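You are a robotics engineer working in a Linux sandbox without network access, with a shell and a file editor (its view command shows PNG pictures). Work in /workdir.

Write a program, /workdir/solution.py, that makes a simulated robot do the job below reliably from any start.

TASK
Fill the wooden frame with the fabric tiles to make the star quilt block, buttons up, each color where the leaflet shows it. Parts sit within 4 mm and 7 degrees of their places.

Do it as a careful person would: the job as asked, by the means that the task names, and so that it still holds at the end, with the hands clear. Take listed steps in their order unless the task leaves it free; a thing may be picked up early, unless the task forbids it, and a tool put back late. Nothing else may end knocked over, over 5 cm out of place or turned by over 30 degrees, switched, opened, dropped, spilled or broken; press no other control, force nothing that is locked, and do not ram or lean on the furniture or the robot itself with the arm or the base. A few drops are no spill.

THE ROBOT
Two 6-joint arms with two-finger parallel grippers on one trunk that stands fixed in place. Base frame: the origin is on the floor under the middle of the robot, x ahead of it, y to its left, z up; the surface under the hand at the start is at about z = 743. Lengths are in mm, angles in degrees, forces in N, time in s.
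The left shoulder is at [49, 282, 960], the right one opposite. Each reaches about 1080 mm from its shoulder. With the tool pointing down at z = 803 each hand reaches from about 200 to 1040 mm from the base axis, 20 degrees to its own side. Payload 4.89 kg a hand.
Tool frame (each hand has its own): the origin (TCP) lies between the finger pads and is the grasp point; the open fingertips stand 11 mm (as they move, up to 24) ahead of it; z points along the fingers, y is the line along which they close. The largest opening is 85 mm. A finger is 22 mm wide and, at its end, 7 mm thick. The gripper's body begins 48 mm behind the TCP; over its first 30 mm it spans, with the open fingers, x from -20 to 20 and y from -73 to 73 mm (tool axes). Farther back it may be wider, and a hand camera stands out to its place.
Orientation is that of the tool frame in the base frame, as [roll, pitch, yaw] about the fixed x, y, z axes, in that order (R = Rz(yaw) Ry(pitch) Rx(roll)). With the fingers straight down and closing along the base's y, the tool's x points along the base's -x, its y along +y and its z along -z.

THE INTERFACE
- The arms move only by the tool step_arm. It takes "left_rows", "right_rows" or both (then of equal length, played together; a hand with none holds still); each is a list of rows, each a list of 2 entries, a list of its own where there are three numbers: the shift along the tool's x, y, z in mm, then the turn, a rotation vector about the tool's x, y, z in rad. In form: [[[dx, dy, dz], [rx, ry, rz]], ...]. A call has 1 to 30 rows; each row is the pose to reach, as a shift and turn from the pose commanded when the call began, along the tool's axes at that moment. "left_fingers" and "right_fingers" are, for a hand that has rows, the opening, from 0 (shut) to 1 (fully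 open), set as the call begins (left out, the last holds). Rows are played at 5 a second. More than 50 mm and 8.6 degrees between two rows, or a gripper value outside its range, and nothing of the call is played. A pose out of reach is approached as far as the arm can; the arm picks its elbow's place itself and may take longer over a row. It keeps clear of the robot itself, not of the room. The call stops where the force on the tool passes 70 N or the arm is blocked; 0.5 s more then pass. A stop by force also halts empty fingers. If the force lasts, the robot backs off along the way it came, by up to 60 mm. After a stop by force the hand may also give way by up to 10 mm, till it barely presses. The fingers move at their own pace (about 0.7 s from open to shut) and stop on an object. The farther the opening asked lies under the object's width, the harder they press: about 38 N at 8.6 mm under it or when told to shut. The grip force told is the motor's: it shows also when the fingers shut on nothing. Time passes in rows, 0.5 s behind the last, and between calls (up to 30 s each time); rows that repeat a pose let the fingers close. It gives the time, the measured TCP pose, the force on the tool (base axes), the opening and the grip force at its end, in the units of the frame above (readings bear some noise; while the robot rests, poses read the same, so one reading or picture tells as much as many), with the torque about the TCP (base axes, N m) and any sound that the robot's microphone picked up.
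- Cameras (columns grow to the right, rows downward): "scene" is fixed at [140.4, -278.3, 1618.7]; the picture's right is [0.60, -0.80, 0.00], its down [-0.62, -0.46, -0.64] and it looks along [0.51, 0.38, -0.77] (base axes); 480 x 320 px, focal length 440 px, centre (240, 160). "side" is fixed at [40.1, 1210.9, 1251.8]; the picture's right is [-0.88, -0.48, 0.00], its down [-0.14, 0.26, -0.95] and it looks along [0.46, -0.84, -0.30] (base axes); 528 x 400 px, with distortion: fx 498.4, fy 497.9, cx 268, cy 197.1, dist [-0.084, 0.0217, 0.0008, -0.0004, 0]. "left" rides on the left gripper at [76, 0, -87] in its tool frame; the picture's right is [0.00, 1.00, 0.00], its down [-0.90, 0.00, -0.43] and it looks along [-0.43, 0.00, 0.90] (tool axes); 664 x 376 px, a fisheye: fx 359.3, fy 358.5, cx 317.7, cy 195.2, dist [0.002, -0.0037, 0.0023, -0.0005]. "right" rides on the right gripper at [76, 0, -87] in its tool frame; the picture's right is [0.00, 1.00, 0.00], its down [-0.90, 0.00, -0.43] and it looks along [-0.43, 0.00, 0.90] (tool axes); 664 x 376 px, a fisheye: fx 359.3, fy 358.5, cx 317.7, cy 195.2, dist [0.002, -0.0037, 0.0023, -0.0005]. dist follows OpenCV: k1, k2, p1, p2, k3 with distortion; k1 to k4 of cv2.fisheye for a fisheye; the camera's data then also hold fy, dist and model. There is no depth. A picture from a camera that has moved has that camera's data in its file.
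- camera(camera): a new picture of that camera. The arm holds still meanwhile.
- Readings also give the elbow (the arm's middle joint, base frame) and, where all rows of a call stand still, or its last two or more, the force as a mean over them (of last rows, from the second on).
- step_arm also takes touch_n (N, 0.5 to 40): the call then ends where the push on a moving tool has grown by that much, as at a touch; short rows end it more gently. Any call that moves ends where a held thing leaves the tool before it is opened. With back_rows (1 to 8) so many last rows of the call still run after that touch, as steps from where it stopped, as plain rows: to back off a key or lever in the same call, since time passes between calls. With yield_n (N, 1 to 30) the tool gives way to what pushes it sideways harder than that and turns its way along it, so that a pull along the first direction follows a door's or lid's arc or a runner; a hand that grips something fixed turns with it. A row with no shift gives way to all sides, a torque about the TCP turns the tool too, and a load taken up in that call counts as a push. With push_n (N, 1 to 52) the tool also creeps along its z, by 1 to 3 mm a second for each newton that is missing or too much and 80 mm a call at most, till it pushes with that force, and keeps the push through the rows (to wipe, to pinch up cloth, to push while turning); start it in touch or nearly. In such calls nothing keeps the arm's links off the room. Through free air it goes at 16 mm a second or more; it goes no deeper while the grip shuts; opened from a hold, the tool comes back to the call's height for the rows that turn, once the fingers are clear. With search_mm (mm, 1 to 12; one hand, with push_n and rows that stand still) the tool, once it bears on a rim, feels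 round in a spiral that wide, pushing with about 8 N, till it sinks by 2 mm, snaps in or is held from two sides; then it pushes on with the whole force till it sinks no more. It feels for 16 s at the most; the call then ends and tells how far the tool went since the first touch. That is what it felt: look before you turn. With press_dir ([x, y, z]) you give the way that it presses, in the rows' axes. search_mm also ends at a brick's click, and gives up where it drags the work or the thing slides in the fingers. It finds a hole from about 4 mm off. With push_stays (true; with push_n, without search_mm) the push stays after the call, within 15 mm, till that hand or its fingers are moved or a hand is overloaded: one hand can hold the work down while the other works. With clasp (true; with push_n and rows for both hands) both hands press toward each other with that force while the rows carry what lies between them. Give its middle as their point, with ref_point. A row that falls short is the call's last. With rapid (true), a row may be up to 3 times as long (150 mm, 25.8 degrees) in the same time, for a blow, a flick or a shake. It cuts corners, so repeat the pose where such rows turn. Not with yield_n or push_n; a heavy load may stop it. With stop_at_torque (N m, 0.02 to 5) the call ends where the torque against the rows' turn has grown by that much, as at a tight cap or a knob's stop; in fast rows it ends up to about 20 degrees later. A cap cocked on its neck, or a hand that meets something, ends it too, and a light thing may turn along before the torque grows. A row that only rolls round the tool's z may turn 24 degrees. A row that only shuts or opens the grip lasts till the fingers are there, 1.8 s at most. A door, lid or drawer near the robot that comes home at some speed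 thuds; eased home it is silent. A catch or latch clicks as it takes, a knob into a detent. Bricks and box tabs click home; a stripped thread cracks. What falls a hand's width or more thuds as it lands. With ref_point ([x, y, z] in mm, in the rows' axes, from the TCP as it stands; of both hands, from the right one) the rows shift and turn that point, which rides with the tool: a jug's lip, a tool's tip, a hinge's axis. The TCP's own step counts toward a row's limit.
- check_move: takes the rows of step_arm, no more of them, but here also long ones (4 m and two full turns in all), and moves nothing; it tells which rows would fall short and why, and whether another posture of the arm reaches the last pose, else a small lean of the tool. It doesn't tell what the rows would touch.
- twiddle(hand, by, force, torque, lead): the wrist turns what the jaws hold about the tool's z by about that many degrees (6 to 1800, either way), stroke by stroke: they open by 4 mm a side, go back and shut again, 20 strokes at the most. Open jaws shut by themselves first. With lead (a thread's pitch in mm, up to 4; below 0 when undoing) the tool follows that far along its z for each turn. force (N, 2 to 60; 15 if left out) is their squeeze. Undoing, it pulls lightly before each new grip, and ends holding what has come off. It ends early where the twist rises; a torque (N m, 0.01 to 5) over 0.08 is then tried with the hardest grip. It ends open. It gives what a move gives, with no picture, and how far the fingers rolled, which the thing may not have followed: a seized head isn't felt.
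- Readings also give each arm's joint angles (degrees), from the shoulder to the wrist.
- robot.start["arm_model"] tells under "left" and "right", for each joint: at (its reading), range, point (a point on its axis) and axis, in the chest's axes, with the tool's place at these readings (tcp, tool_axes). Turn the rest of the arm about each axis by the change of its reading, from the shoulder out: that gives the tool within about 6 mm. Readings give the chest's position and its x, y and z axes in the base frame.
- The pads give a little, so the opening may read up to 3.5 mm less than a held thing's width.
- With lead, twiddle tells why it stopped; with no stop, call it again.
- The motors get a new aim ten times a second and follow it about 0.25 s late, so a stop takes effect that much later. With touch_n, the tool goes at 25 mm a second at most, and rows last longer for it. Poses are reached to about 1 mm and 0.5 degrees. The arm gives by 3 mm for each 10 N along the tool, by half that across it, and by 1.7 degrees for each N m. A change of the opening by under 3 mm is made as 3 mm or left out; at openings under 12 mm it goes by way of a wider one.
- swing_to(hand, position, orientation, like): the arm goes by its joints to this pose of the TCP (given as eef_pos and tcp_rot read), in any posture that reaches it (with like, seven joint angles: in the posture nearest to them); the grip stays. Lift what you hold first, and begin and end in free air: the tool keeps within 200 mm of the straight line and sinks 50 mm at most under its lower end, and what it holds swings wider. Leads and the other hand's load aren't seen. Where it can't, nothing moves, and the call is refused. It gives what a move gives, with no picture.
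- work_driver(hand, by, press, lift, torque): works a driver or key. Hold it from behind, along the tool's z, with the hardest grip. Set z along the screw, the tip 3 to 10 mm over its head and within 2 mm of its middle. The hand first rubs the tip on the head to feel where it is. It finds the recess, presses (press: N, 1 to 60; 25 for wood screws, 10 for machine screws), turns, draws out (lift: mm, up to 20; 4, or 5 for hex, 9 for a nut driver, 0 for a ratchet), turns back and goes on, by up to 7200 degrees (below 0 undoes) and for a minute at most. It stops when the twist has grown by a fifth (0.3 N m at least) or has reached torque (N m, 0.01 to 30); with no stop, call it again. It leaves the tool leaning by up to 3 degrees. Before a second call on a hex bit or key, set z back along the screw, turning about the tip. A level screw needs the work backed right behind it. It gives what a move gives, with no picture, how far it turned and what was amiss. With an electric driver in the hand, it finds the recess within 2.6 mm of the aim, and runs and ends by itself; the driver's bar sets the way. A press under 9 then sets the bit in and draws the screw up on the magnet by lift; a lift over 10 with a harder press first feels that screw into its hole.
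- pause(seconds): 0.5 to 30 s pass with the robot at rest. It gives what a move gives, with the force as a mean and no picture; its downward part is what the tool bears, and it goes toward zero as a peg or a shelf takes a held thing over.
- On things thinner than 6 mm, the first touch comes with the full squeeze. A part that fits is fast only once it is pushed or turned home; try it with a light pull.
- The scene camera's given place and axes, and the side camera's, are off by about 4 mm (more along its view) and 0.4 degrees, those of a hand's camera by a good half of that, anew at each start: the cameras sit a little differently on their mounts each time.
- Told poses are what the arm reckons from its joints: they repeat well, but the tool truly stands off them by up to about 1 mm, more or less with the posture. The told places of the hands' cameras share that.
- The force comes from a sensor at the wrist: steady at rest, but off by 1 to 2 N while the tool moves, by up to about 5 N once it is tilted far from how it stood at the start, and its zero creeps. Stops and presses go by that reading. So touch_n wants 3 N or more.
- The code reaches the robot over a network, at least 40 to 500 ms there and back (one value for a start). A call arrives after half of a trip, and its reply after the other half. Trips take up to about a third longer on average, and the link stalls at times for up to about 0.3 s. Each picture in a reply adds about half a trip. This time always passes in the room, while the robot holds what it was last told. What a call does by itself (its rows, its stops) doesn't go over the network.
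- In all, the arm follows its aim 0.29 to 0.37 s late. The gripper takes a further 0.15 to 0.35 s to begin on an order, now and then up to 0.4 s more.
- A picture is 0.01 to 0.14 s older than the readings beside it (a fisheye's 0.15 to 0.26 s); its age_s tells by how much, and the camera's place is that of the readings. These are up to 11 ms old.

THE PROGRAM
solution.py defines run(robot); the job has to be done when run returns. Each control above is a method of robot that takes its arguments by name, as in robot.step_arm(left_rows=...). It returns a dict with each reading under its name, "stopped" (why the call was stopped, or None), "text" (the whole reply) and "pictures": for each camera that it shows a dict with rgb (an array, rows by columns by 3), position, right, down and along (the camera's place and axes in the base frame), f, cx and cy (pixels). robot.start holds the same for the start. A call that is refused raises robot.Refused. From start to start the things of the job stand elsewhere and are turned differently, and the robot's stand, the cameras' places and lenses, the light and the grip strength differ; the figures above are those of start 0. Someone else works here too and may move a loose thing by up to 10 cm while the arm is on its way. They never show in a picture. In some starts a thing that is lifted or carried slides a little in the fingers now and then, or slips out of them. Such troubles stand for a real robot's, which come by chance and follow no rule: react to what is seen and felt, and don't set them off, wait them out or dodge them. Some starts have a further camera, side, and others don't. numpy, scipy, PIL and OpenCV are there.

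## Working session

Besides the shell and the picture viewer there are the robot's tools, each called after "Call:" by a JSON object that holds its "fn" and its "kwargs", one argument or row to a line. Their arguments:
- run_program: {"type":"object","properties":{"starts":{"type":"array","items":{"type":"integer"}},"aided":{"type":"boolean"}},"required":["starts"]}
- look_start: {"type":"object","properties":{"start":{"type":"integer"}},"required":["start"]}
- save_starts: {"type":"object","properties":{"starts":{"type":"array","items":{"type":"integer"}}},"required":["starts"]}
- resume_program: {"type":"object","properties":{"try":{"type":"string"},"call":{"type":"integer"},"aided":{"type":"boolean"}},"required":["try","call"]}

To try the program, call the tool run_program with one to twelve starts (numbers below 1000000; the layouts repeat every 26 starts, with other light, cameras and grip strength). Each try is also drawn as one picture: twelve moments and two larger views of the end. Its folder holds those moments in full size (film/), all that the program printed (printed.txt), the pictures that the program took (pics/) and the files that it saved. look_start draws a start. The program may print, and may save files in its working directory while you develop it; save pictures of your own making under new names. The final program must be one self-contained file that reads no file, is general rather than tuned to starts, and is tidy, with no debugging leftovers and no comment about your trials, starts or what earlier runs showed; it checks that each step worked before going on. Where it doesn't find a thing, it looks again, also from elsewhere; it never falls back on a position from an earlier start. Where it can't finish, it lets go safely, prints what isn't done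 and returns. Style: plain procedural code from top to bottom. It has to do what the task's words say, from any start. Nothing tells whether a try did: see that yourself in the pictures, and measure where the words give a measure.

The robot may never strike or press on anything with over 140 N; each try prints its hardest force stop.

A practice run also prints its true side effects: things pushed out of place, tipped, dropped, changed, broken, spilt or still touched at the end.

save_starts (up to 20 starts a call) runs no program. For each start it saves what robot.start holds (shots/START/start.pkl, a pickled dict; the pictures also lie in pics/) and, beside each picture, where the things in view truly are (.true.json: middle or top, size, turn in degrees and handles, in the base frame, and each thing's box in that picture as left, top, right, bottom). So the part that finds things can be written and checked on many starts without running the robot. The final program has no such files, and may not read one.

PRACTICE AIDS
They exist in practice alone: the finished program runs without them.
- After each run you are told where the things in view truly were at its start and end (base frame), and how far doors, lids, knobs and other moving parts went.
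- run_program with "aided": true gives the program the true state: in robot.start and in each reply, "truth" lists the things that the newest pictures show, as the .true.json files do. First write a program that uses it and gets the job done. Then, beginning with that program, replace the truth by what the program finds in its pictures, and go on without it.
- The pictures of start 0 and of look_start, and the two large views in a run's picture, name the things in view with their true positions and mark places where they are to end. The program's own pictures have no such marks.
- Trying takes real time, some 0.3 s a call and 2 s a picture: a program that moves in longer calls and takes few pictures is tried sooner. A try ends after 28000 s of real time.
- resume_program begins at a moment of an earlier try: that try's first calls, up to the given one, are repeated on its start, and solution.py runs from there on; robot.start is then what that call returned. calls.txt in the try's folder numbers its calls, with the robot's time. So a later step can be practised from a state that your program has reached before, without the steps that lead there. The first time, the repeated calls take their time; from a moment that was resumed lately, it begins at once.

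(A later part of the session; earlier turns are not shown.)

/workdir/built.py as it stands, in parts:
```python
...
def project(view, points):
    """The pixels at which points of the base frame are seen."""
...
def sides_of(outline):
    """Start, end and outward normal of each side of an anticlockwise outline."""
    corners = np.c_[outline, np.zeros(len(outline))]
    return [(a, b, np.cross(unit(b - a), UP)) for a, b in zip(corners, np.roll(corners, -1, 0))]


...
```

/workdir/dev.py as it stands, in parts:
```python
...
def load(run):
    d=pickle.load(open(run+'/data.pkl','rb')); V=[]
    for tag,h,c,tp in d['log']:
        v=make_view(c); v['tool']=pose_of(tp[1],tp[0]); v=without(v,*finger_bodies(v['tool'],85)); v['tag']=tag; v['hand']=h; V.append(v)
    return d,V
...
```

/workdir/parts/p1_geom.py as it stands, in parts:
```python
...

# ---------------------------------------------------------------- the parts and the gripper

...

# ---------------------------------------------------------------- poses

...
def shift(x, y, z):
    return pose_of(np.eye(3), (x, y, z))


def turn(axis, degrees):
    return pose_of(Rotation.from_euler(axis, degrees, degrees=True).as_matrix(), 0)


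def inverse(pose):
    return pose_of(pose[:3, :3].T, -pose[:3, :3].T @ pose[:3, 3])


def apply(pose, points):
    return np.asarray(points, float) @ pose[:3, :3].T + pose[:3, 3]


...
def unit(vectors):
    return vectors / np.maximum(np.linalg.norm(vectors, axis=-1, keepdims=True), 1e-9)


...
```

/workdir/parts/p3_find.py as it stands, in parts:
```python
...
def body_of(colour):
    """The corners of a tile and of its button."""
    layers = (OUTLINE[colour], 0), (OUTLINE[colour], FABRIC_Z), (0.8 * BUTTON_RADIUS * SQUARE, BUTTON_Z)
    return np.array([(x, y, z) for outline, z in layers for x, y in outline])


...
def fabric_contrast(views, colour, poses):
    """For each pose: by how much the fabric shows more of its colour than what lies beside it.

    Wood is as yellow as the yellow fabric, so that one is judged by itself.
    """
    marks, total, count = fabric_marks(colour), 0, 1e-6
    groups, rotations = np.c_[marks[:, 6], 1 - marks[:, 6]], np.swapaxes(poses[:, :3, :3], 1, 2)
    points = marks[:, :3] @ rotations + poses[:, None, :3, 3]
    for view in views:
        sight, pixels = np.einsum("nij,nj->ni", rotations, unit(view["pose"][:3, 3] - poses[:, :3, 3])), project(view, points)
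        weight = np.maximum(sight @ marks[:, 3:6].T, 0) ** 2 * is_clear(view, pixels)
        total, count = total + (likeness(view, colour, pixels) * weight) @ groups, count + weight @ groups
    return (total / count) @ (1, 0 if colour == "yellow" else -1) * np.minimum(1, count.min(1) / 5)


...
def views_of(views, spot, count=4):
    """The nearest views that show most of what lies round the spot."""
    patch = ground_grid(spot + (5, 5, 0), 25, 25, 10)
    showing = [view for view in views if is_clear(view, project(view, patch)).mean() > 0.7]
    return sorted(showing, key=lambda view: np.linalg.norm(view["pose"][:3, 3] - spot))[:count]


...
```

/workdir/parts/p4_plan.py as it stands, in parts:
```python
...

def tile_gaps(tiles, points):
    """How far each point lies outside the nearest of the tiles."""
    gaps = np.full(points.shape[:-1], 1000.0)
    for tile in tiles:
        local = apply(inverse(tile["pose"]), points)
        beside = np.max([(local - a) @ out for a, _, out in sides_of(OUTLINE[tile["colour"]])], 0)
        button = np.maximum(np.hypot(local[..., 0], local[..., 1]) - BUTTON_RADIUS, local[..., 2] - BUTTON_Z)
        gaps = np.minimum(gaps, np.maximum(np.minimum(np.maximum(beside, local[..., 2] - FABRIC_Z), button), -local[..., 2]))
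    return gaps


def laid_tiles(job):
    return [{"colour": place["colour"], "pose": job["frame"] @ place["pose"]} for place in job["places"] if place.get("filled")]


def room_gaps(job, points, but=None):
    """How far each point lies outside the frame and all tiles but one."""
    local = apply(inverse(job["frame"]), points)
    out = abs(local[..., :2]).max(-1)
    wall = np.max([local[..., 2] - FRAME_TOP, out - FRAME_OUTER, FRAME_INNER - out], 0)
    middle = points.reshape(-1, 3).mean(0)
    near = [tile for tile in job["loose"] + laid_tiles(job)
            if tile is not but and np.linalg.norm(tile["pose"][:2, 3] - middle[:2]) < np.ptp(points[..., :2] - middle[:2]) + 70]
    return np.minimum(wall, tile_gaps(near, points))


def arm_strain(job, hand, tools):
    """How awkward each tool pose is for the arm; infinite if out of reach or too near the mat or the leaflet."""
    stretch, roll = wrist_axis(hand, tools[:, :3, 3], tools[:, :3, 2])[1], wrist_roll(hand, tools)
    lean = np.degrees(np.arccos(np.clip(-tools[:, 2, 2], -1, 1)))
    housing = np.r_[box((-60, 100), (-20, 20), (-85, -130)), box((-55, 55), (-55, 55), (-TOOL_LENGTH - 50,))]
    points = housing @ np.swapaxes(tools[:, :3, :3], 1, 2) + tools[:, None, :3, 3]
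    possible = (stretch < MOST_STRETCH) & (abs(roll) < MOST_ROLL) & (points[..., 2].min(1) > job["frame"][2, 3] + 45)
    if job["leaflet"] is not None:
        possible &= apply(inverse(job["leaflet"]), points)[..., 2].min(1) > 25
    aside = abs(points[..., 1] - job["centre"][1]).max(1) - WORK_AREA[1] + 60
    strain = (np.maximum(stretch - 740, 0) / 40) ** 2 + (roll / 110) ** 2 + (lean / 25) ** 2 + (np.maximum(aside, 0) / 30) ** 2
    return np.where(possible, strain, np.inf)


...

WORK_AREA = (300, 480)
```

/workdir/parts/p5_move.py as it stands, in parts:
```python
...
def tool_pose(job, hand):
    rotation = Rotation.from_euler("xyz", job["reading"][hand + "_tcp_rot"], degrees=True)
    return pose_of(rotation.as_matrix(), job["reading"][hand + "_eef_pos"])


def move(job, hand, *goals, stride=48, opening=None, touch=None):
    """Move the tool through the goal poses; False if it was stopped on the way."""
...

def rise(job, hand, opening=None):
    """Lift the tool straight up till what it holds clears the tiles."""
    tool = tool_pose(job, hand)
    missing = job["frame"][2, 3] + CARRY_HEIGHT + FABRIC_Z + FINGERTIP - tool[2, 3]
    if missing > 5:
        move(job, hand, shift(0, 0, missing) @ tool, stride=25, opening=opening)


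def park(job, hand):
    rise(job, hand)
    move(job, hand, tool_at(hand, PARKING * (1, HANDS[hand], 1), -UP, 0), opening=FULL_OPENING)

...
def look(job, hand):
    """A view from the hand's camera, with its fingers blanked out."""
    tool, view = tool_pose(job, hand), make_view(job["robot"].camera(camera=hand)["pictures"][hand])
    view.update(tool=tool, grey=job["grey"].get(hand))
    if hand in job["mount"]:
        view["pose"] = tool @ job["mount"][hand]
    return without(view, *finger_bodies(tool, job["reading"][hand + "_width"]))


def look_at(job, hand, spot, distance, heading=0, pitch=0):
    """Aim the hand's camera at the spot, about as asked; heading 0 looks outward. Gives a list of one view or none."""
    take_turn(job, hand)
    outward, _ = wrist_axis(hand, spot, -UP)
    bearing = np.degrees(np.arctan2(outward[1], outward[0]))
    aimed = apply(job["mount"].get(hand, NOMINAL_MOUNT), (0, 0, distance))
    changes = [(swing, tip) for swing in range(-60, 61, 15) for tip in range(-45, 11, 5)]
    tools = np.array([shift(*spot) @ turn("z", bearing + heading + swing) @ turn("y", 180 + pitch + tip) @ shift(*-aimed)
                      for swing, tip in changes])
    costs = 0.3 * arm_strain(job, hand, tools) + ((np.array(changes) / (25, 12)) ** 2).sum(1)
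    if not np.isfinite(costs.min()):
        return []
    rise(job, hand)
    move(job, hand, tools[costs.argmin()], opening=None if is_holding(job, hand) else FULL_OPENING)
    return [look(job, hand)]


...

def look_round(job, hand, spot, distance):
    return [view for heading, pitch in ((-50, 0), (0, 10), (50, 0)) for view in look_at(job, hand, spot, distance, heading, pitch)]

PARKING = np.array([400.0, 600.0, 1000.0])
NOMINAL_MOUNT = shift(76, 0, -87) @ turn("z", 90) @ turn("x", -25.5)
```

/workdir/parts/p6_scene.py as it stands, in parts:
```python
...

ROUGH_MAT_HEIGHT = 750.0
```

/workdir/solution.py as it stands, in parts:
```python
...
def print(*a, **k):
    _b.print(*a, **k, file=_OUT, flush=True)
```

```bash
cd /workdir && ls runs/006_start28 | head; cat runs/006_start26/trace.txt | cut -c1-170 | head -120
```

```text
calls.txt
film
film.png
log.pkl
pics
printed.txt
solution.py
trace.txt
  #0  #1  #2  #3calibrate left [705.1 153.1 742.5] -2.21 0.95
  #4  #5  #6  #7calibrate right [704.  152.9 741.6] -2.36 1.0
  #8  #9leaflet 0.88 [ 0.17 -0.2   0.17 -0.22  0.16 -0.21  0.16 -0.22] 176.0
  #10  #11  #12  #13  #14  #15  #16  #17  #18  #19  #20  #21  found green [  30. -335.   -0.] 0 0.77
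  found green [-146. -168.    0.] 19 0.74
  found green [ 12. 262.   0.] 0 0.74
  found green [102. 169.   0.] 0 0.72
  found cream [ -73. -370.    0.] 0 0.96
  found cream [-13. 356.   2.] 3 0.93
  found cream [-173.  220.   -5.] 12 0.87
  found cream [ 108. -190.    0.] 0 0.84
  found red [ -34. -250.    0.] 0 0.91
  found red [  95. -270.    0.] 0 0.89
  found red [ 26. 161.   0.] 0 0.88
  found red [-185. -258.  -10.] 0 0.85
  found blue [-166.  149.  -10.] 0 0.91
  found blue [ 120. -366.   -0.] 0 0.87
  found blue [  31. -250.    0.] 0 0.84
  found blue [  30. -165.    0.] 0 0.79
  found yellow [129. 281.   0.] 0 0.81
84 green left 0.0 [ 12. 262.   0.] 0 to [ 68. -68.] lean 0
  #22  before grip 0.86
  gripped 13.6 [ 0.5 -0.5 -0. ]
  #23  held [ 0.1 -0.1  0.   0.   0.   0.5] [-0.1  0.4  0.9  0.7  0.9  0.1] [0.9  0.89]
  frame [0.8  0.13 0.12] 0.84
  lowered [ 0.4 -0.1  2.9] None
  slid [-0.6  0.7  2.9] None
  down [-0.6  1.  -0.7] stopped in row 5 (left hand): the force on the tool changed by as much as was asked; the commanded pose now lies on the row's line, as far along a
  #24  sits green [ 0.  -0.   0.2] 0.98 0.25 0.25
112 green left 0.0 [101. 168.  -1.] 0 to [-67.  68.] lean 0
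  #25  before grip -0.01
  #26  #27  #28  found green [ 66. 199.   0.] 0 0.84
123 green left 0.0 [ 66. 199.   0.] 0 to [-67.  68.] lean 0
  #29  before grip 0.8
  gripped 14.0 [ 0.7  0.6 -0.5]
  #30  held [-0.   0.6 -0.  -0.   0.   0.5] [-0.   0.3 -0.2 -1.6  0.2  0.6] [0.91 0.88]
  frame [ 0.44  0.1  -0.02] 0.98
  lowered [0.  0.1 2. ] None
  slid [ 0.1 -0.1  1.5] None
  down [-0.  -0.   0.3] stopped in row 4 (left hand): the force on the tool changed by as much as was asked; the commanded pose now lies on the row's line, as far along a
  #31  sits green [ 0.4 -0.6 -0.2] 1.04 0.26 0.26
145 green left 0.6 [-148. -168.   -1.] 19 to [68. 67.] lean 0
  #32  #33  #34  found green [-147. -168.   -2.] 18 0.85
154 green left 0.5 [-147. -168.   -2.] 18 to [68. 67.] lean 0
  #35  before grip 0.78
  gripped 14.0 [ 1.1 -0.  -1. ]
  #36  held [-0.6  0.1  0.  -0.  -0.   0.4] [ 0.3 -0.   1.1 -0.2 -1.9  0.4] [0.92 0.95]
  frame [-0.08  0.1  -0.02] 1.0
  lowered [-0.2 -0.1  2.7] None
  slid [-0.6 -0.4  2.9] None
  down [-0.5 -0.2  0.4] stopped in row 4 (left hand): the force on the tool changed by as much as was asked; the commanded pose now lies on the row's line, as far along a
  #37  sits green [ 0.2 -0.8  0. ] 1.0 0.26 0.26
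177 green right 0.0 [  29. -335.   -1.] 0 to [-68. -67.] lean 0
  #38  before grip 0.84
  gripped 14.0 [-0.1  0.2 -0.2]
  #39  held [ 0.1  0.2  0.   0.  -0.  -3.9] [ 0.4  0.2  0.4  0.1 -1.  -3.9] [0.86 0.81]
  frame [ 1.05 -0.26 -0.13] 0.74
  lowered [ 0.2 -0.5  2.4] None
  slid [ 0.5 -0.2  2.5] None
  down [ 0.5 -0.1  0.2] stopped in row 4 (right hand): the force on the tool changed by as much as was asked; the commanded pose now lies on the row's line, as far along 
  #40  sits green [ 0.6 -0.2 -0.3] 0.94 0.22 0.23
203 cream right 0.5 [ 106. -190.    0.] 0 to [  0. -71.] lean 0
  #41  before grip 0.88
  gripped 13.6 [-0.1 -0.9 -0.6]
  #42  held [-0.3  1.1 -0.   0.   0.  -0.3] [-1.8 -0.  -2.5 -2.5  0.7 -0.6] [0.64 0.8 ]
  frame [-1.62  0.11  0.21] 1.03
  lowered [ 0.   0.1 11.4] stopped in row 9 (right hand): the force on the tool changed by as much as was asked; the commanded pose now lies on the row's line, as far alo
  #43  held [ 0.1  0.4  0.  -0.   0.   0. ] [ 0.3 -1.3  1.7 -7.3 -6.3 -0.5] [0.6  0.59]
  frame [-0.6  -0.15 -0.07] 1.06
  lowered [ 0.8  0.6 13.2] stopped in row 8 (right hand): the force on the tool changed by as much as was asked; the commanded pose now lies on the row's line, as far alo
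  #44  held [ 0.3  0.6 -0.  -0.  -0.   1.6] [  2.2  -1.7   3.1  -8.5 -12.2   0.1] [0.63 0.55]
  frame [ 0.26  0.2  -0.01] 1.06
  lowered [-0.1 -0.2  7.1] stopped in row 10 (right hand): the force on the tool changed by as much as was asked; the commanded pose now lies on the row's line, as far al
  #45  #46  #47  #48  found cream [-298. -106.  -10.] 0 0.9
254 cream right 0.1 [-298. -106.  -10.] 0 to [  0. -71.] lean 0
  #49  before grip 0.94
  gripped 14.0 [0.1 0.  0.1]
  #50  held [-0.3 -0.1  0.  -0.  -0.1  0.6] [ -1.5  -2.7   0.5  -9.4 -13.7   0.6] [0.76 0.68]
  frame [-0.05 -0.12  0.06] 1.04
  lowered [-0.4 -0.1  2.3] None
  slid [0.9 0.1 2.7] None
  down [-0.1  0.1 -0.1] stopped in row 5 (right hand): the force on the tool changed by as much as was asked; the commanded pose now lies on the row's line, as far along 
  #51  sits cream [ 0.4 -0.2  0.3] 1.07 -0.06 0.63
276 cream left 0.0 [-13. 356.   2.] 3 to [ 0. 71.] lean 0
  #52  #53  #54  found cream [-12. 356.   0.] 0 0.92
289 cream left 0.0 [-12. 356.   0.] 0 to [ 0. 71.] lean 0
  #55  before grip 0.88
  gripped 14.0 [-0.7  0.2 -0.1]
  #56  held [ 1.6 -0.   0.  -0.   0.  -0.2] [ 2.9 -1.4  2.5 -6.9 13.7 -0.9] [0.78 0.81]
  frame [ 1.19  0.41 -0.04] 1.01
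  #57  held [ 0.3 -0.2 -0.  -0.   0.   0.3] [ 0.7 -0.7 -0.5  0.3  0.3 -0. ] [0.82 0.64]
  frame [-0.37 -0.25  0.08] 1.05
  lowered [ 0.   0.5 16.9] stopped in row 7 (left hand): the force on the tool changed by as much as was asked; the commanded pose now lies on the row's line, as far alon
  #58  held [-0.1 -0.  -0.  -0.   0.   0.4] [ 0.2 -0.7 -1.1 -1.4 -1.7  0.2] [0.84 0.61]
  frame [ 0.28 -0.1   0.03] 1.05
  lowered [-0.2 -0.2 12.7] stopped in row 8 (left hand): the force on the tool changed by as much as was asked; the commanded pose now lies on the row's line, as far alon
  #59  held [-0.3  0.  -0.  -0.   0.   0.6] [-0.2 -0.5 -0.3 -1.1 -1.2  0.4] [0.85 0.6 ]
  frame [ 0.02 -0.11 -0.03] 1.04
  lowered [-0.8  0.2 14.2] stopped in row 8 (left hand): the force on the tool changed by as much as was asked; the commanded pose now lies on the row's line, as far alon
  #60  #61  #62  #63  found cream [-300. -129.  -10.] 0 0.89
343 cream left 0.1 [ -75. -370.   -1.] 0 to [71. -0.] lean 0
  #64  before grip 0.76
  gripped 14.0 [-0.2 -0.7 -0. ]
  #65  held [-0.1  0.7  0.  -0.1  0.   0.5] [  1.2   2.2   3.5 -16.3  -5.6  -0.5] [0.72 0.72]
  frame [-0.47  0.35 -0.1 ] 0.88
  #66  held [ 0.1 -0.   0.  -0.  -0.  -0.2] [-1.6 -1.   0.4 -4.3  6.3  4.7] [0.74 0.69]
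  frame [ 0.27 -0.32  0.15] 1.0
  lowered [ 0.1  0.1 10.7] stopped in row 9 (left hand): the force on the tool changed by as much as was asked; the commanded pose now lies on the row's line, as far alon
  #67  held [ 0.1 -0.3  0.  -0.  -0.   1. ] [-0.6 -0.4  0.9 -0.9  3.1  4.9] [0.73 0.61]
  frame [0.1  0.26 0.01] 1.02
  lowered [-0.9 -0.3 10.4] stopped in row 9 (left hand): the force on the tool changed by as much as was asked; the commanded pose now lies on the row's line, as far alon
  #68  held [ 0.2 -0.3  0.  -0.   0.   0.7] [-1.5 -0.9  0.4 -5.1  6.8  3.9] [0.64 0.54]
  frame [-0.12  0.01 -0.06] 1.04
  lowered [ 0.  -0.4 10.2] stopped in row 9 (left hand): the force on the tool changed by as much as was asked; the commanded pose now lies on the row's line, as far alon
  #69  #70  #71  #72  found cream [-273.  -24.  -10.] 0 0.89
398 cream left 0.0 [-273.  -24.  -10.] 0 to [71. -0.] lean 0
  #73  before grip 0.84
  gripped 14.0 [0.  0.4 0.2]
  #74  held [ 0.   0.7  0.  -0.1  0.   0.2] [  0.3   2.    2.9 -15.6  -1.4  -0.1] [0.71 0.63]
  frame [-0.32 -0.16 -0.03] 0.9
```

View /workdir/start0/pics/000_scene.png

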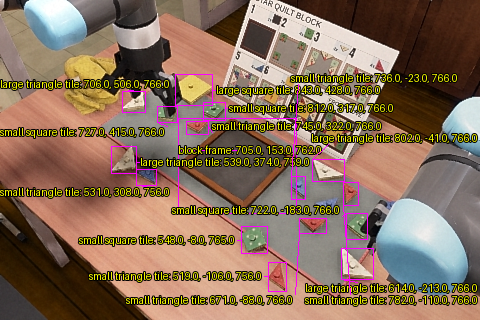

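```bash
cd /workdir && cp -r parts parts_006 && python - <<'E'
import re
def sub(f,a,b,n=1):
    s=open('parts/'+f).read(); assert s.count(a)>=1,(f,a); open('parts/'+f,'w').write(s.replace(a,b) if n==0 else s.replace(a,b,n))
sub('p4_plan.py','\nWORK_AREA = (300, 480)\n','\n')
sub('p5_move.py','\nPARKING = np.array([400.0, 600.0, 1000.0])\nNOMINAL_MOUNT = shift(76, 0, -87) @ turn("z", 90) @ turn("x", -25.5)\n','\n')
sub('p6_scene.py','\nROUGH_MAT_HEIGHT = 750.0\n','\n')
s=open('parts/p1_geom.py').read()
a=s.index('# ---------------------------------------------------------------- the parts'); b=s.index('# ---------------------------------------------------------------- poses')
s=s[:a]+'''# ---------------------------------------------------------------- the parts, in the order in which they are laid

SQUARE = np.array([[-1.0, -1.0], [1.0, -1.0], [1.0, 1.0], [-1.0, 1.0]])
SMALL_TRIANGLE = np.array([[-12.8, -12.8], [30.8, -12.8], [-12.8, 30.8]])
OUTLINE = {"green": 22.1 * SQUARE, "cream": np.array([[-44.0, -18.2], [44.0, -18.2], [0.0, 25.8]]),
           "red": SMALL_TRIANGLE, "blue": SMALL_TRIANGLE, "yellow": 44.6 * SQUARE}
SYMMETRY = {"green": 4, "cream": 1, "red": 1, "blue": 1, "yellow": 4}
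SEAM_Z, FABRIC_Z, BUTTON_Z, BUTTON_RADIUS = 9.9, 14.8, 26.0, 7.0
FRAME_OUTER, FRAME_INNER, FRAME_TOP, FRAME_FLOOR = 106.5, 90.5, 19.0, 8.0
MAT_THICKNESS, ROUGH_MAT_HEIGHT, WORK_AREA = 10.0, 750.0, (310, 500)
LEAFLET_SLOPE, PRINTED_BLOCK = 60.0, 77

# ---------------------------------------------------------------- the robot

HANDS = {"left": 1, "right": -1}
FINGERTIP, FINGER_HALF_WIDTH, FULL_OPENING = 23.5, 11.0, 85.0
ARM_BASE, ARM_OFFSET, WRIST_LINK, TOOL_LENGTH = np.array([60.0, 420.0, 960.0]), 134.0, 100.0, 242.0
MOST_STRETCH, MOST_ROLL, MOST_ASIDE = 800.0, 150.0, 420.0
PARKING = np.array([400.0, 600.0, 1000.0])

# ---------------------------------------------------------------- how the work is done

PICK_OPENING, RELEASE_OPENING = 30.0, 24.0
CARRY_HEIGHT, HOVER_HEIGHT = 55.0, 42.0
FAINT_MERIT, LEAST_MERIT, SURE_MERIT = 0.4, 0.6, 0.8
TIPPED, UPSIDE_DOWN = 50.0, 135.0
GRID = 3.0
UP = np.array([0.0, 0.0, 1.0])
DICE = np.random.default_rng(0)


'''+s[b:]
open('parts/p1_geom.py','w').write(s)

sub('p3_find.py','.mean() > 0.7]','.mean() > 0.6]')
sub('p3_find.py','''        sight, pixels = np.einsum("nij,nj->ni", rotations, unit(view["pose"][:3, 3] - poses[:, :3, 3])), project(view, points)
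''','''        sight = np.einsum("nij,nj->ni", rotations, unit(view["pose"][:3, 3] - poses[:, :3, 3]))
        pixels = project(view, points)
''')
sub('p4_plan.py','WORK_AREA[1] + 60','MOST_ASIDE')
sub('p4_plan.py','''    strain = (np.maximum(stretch - 740, 0) / 40) ** 2 + (roll / 110) ** 2 + (lean / 25) ** 2 + (np.maximum(aside, 0) / 30) ** 2
    return np.where(possible, strain, np.inf)''','''    strains = np.maximum(stretch - 740, 0) / 40, roll / 110, lean / 25, np.maximum(aside, 0) / 30
    return np.where(possible, np.square(strains).sum(0), np.inf)''')
sub('p4_plan.py','''def tile_gaps(tiles, points):
    """How far each point lies outside the nearest of the tiles."""
    gaps = np.full(points.shape[:-1], 1000.0)
    for tile in tiles:
        local = apply(inverse(tile["pose"]), points)
        beside = np.max([(local - a) @ out for a, _, out in sides_of(OUTLINE[tile["colour"]])], 0)
        button = np.maximum(np.hypot(local[..., 0], local[..., 1]) - BUTTON_RADIUS, local[..., 2] - BUTTON_Z)
        gaps = np.minimum(gaps, np.maximum(np.minimum(np.maximum(beside, local[..., 2] - FABRIC_Z), button), -local[..., 2]))
    return gaps


def laid_tiles(job):
    return [{"colour": place["colour"], "pose": job["frame"] @ place["pose"]} for place in job["places"] if place.get("filled")]
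''','''def outline_gaps(colour, points):
    """How far each point of a tile's own frame lies outside its outline."""
    return np.max([(points - a) @ out for a, _, out in sides_of(OUTLINE[colour])], 0)


def tile_gaps(tiles, points):
    """How far each point lies outside the nearest of the tiles."""
    gaps = np.full(points.shape[:-1], 1000.0)
    for tile in tiles:
        local = apply(inverse(tile["pose"]), points)
        slab = np.maximum(outline_gaps(tile["colour"], local), local[..., 2] - FABRIC_Z)
        button = np.maximum(np.hypot(local[..., 0], local[..., 1]) - BUTTON_RADIUS, local[..., 2] - BUTTON_Z)
        gaps = np.minimum(gaps, np.maximum(np.minimum(slab, button), -local[..., 2]))
    return gaps


def tile_bodies(tiles):
    return [apply(tile["pose"], body_of(tile["colour"])) for tile in tiles]


def laid_tiles(job):
    return [dict(place, pose=job["frame"] @ place["pose"]) for place in job["places"] if place.get("filled")]
''')
sub('p4_plan.py','''    middle = points.reshape(-1, 3).mean(0)
    near = [tile for tile in job["loose"] + laid_tiles(job)
            if tile is not but and np.linalg.norm(tile["pose"][:2, 3] - middle[:2]) < np.ptp(points[..., :2] - middle[:2]) + 70]
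''','''    middle = points.reshape(-1, 3).mean(0)
    spread = np.linalg.norm(points - middle, axis=-1).max()
    near = [tile for tile in job["loose"] + laid_tiles(job)
            if tile is not but and np.linalg.norm(tile["pose"][:3, 3] - middle) < spread + 75]
''')
sub('p5_move.py','''def rise(job, hand, opening=None):
    """Lift the tool straight up till what it holds clears the tiles."""
    tool = tool_pose(job, hand)
    missing = job["frame"][2, 3] + CARRY_HEIGHT + FABRIC_Z + FINGERTIP - tool[2, 3]
    if missing > 5:
        move(job, hand, shift(0, 0, missing) @ tool, stride=25, opening=opening)


def park(job, hand):
    rise(job, hand)
''','''def rise(job, hand, height=CARRY_HEIGHT):
    """Lift the tool straight up till what it holds is that high over the mat."""
    tool = tool_pose(job, hand)
    missing = job["frame"][2, 3] + height + FABRIC_Z + FINGERTIP - tool[2, 3]
    if missing > 5:
        move(job, hand, shift(0, 0, missing) @ tool, stride=25)


def park(job, hand):
    rise(job, hand, CARRY_HEIGHT + 80)
''')
sub('p5_move.py','''    if hand in job["mount"]:
        view["pose"] = tool @ job["mount"][hand]
''','')
sub('p5_move.py','view.update(tool=tool, grey=job["grey"].get(hand))','view.update(tool=tool, pose=tool @ job["mount"][hand], grey=job["grey"].get(hand))')
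sub('p5_move.py','job["mount"].get(hand, NOMINAL_MOUNT)','job["mount"][hand]')
sub('p5_move.py','''    tools = np.array([shift(*spot) @ turn("z", bearing + heading + swing) @ turn("y", 180 + pitch + tip) @ shift(*-aimed)
                      for swing, tip in changes])
''','''    turns = np.array([turn("z", bearing + heading + swing) @ turn("y", 180 + pitch + tip) for swing, tip in changes])
    tools = shift(*spot) @ turns @ shift(*-aimed)
''')
sub('p5_move.py','''def look_round(job, hand, spot, distance):
    return [view for heading, pitch in ((-50, 0), (0, 10), (50, 0)) for view in look_at(job, hand, spot, distance, heading, pitch)]
''','''def look_round(job, hand, spot, distance, spread=50):
    return [view for heading, pitch in ((-spread, 0), (0, 10), (spread, 0))
            for view in look_at(job, hand, spot, distance, heading, pitch)]
''')
E
python - <<'E'
import pickle,glob,numpy as np
for s in (0,1,2,5):
    d=pickle.load(open('/workdir/shots/%d/start.pkl'%s,'rb')); print(list(d['pictures']))
print(sum(all(h in pickle.load(open(f,'rb'))['pictures'] for h in('left','right')) for f in glob.glob('/workdir/shots/*/start.pkl')))
E
tail -c 200 parts/p4_plan.py | cat -A | tail -4; tail -c 100 parts/p3_find.py | cat -A | tail -3
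```

```text
['scene', 'right', 'left', 'side']
['scene', 'right', 'left', 'side']
['scene', 'right', 'left', 'side']
['scene', 'right', 'left', 'side']
26
            if total.min() < best["cost"]:$
                best = {"cost": total.min(), "hand": hand, "grip": grips[total.argmin()], "goal": index}$
    return best$
$
        place["colour"] = "red" if shade >= ranked[4] else "blue"$
    return plane$
$
```

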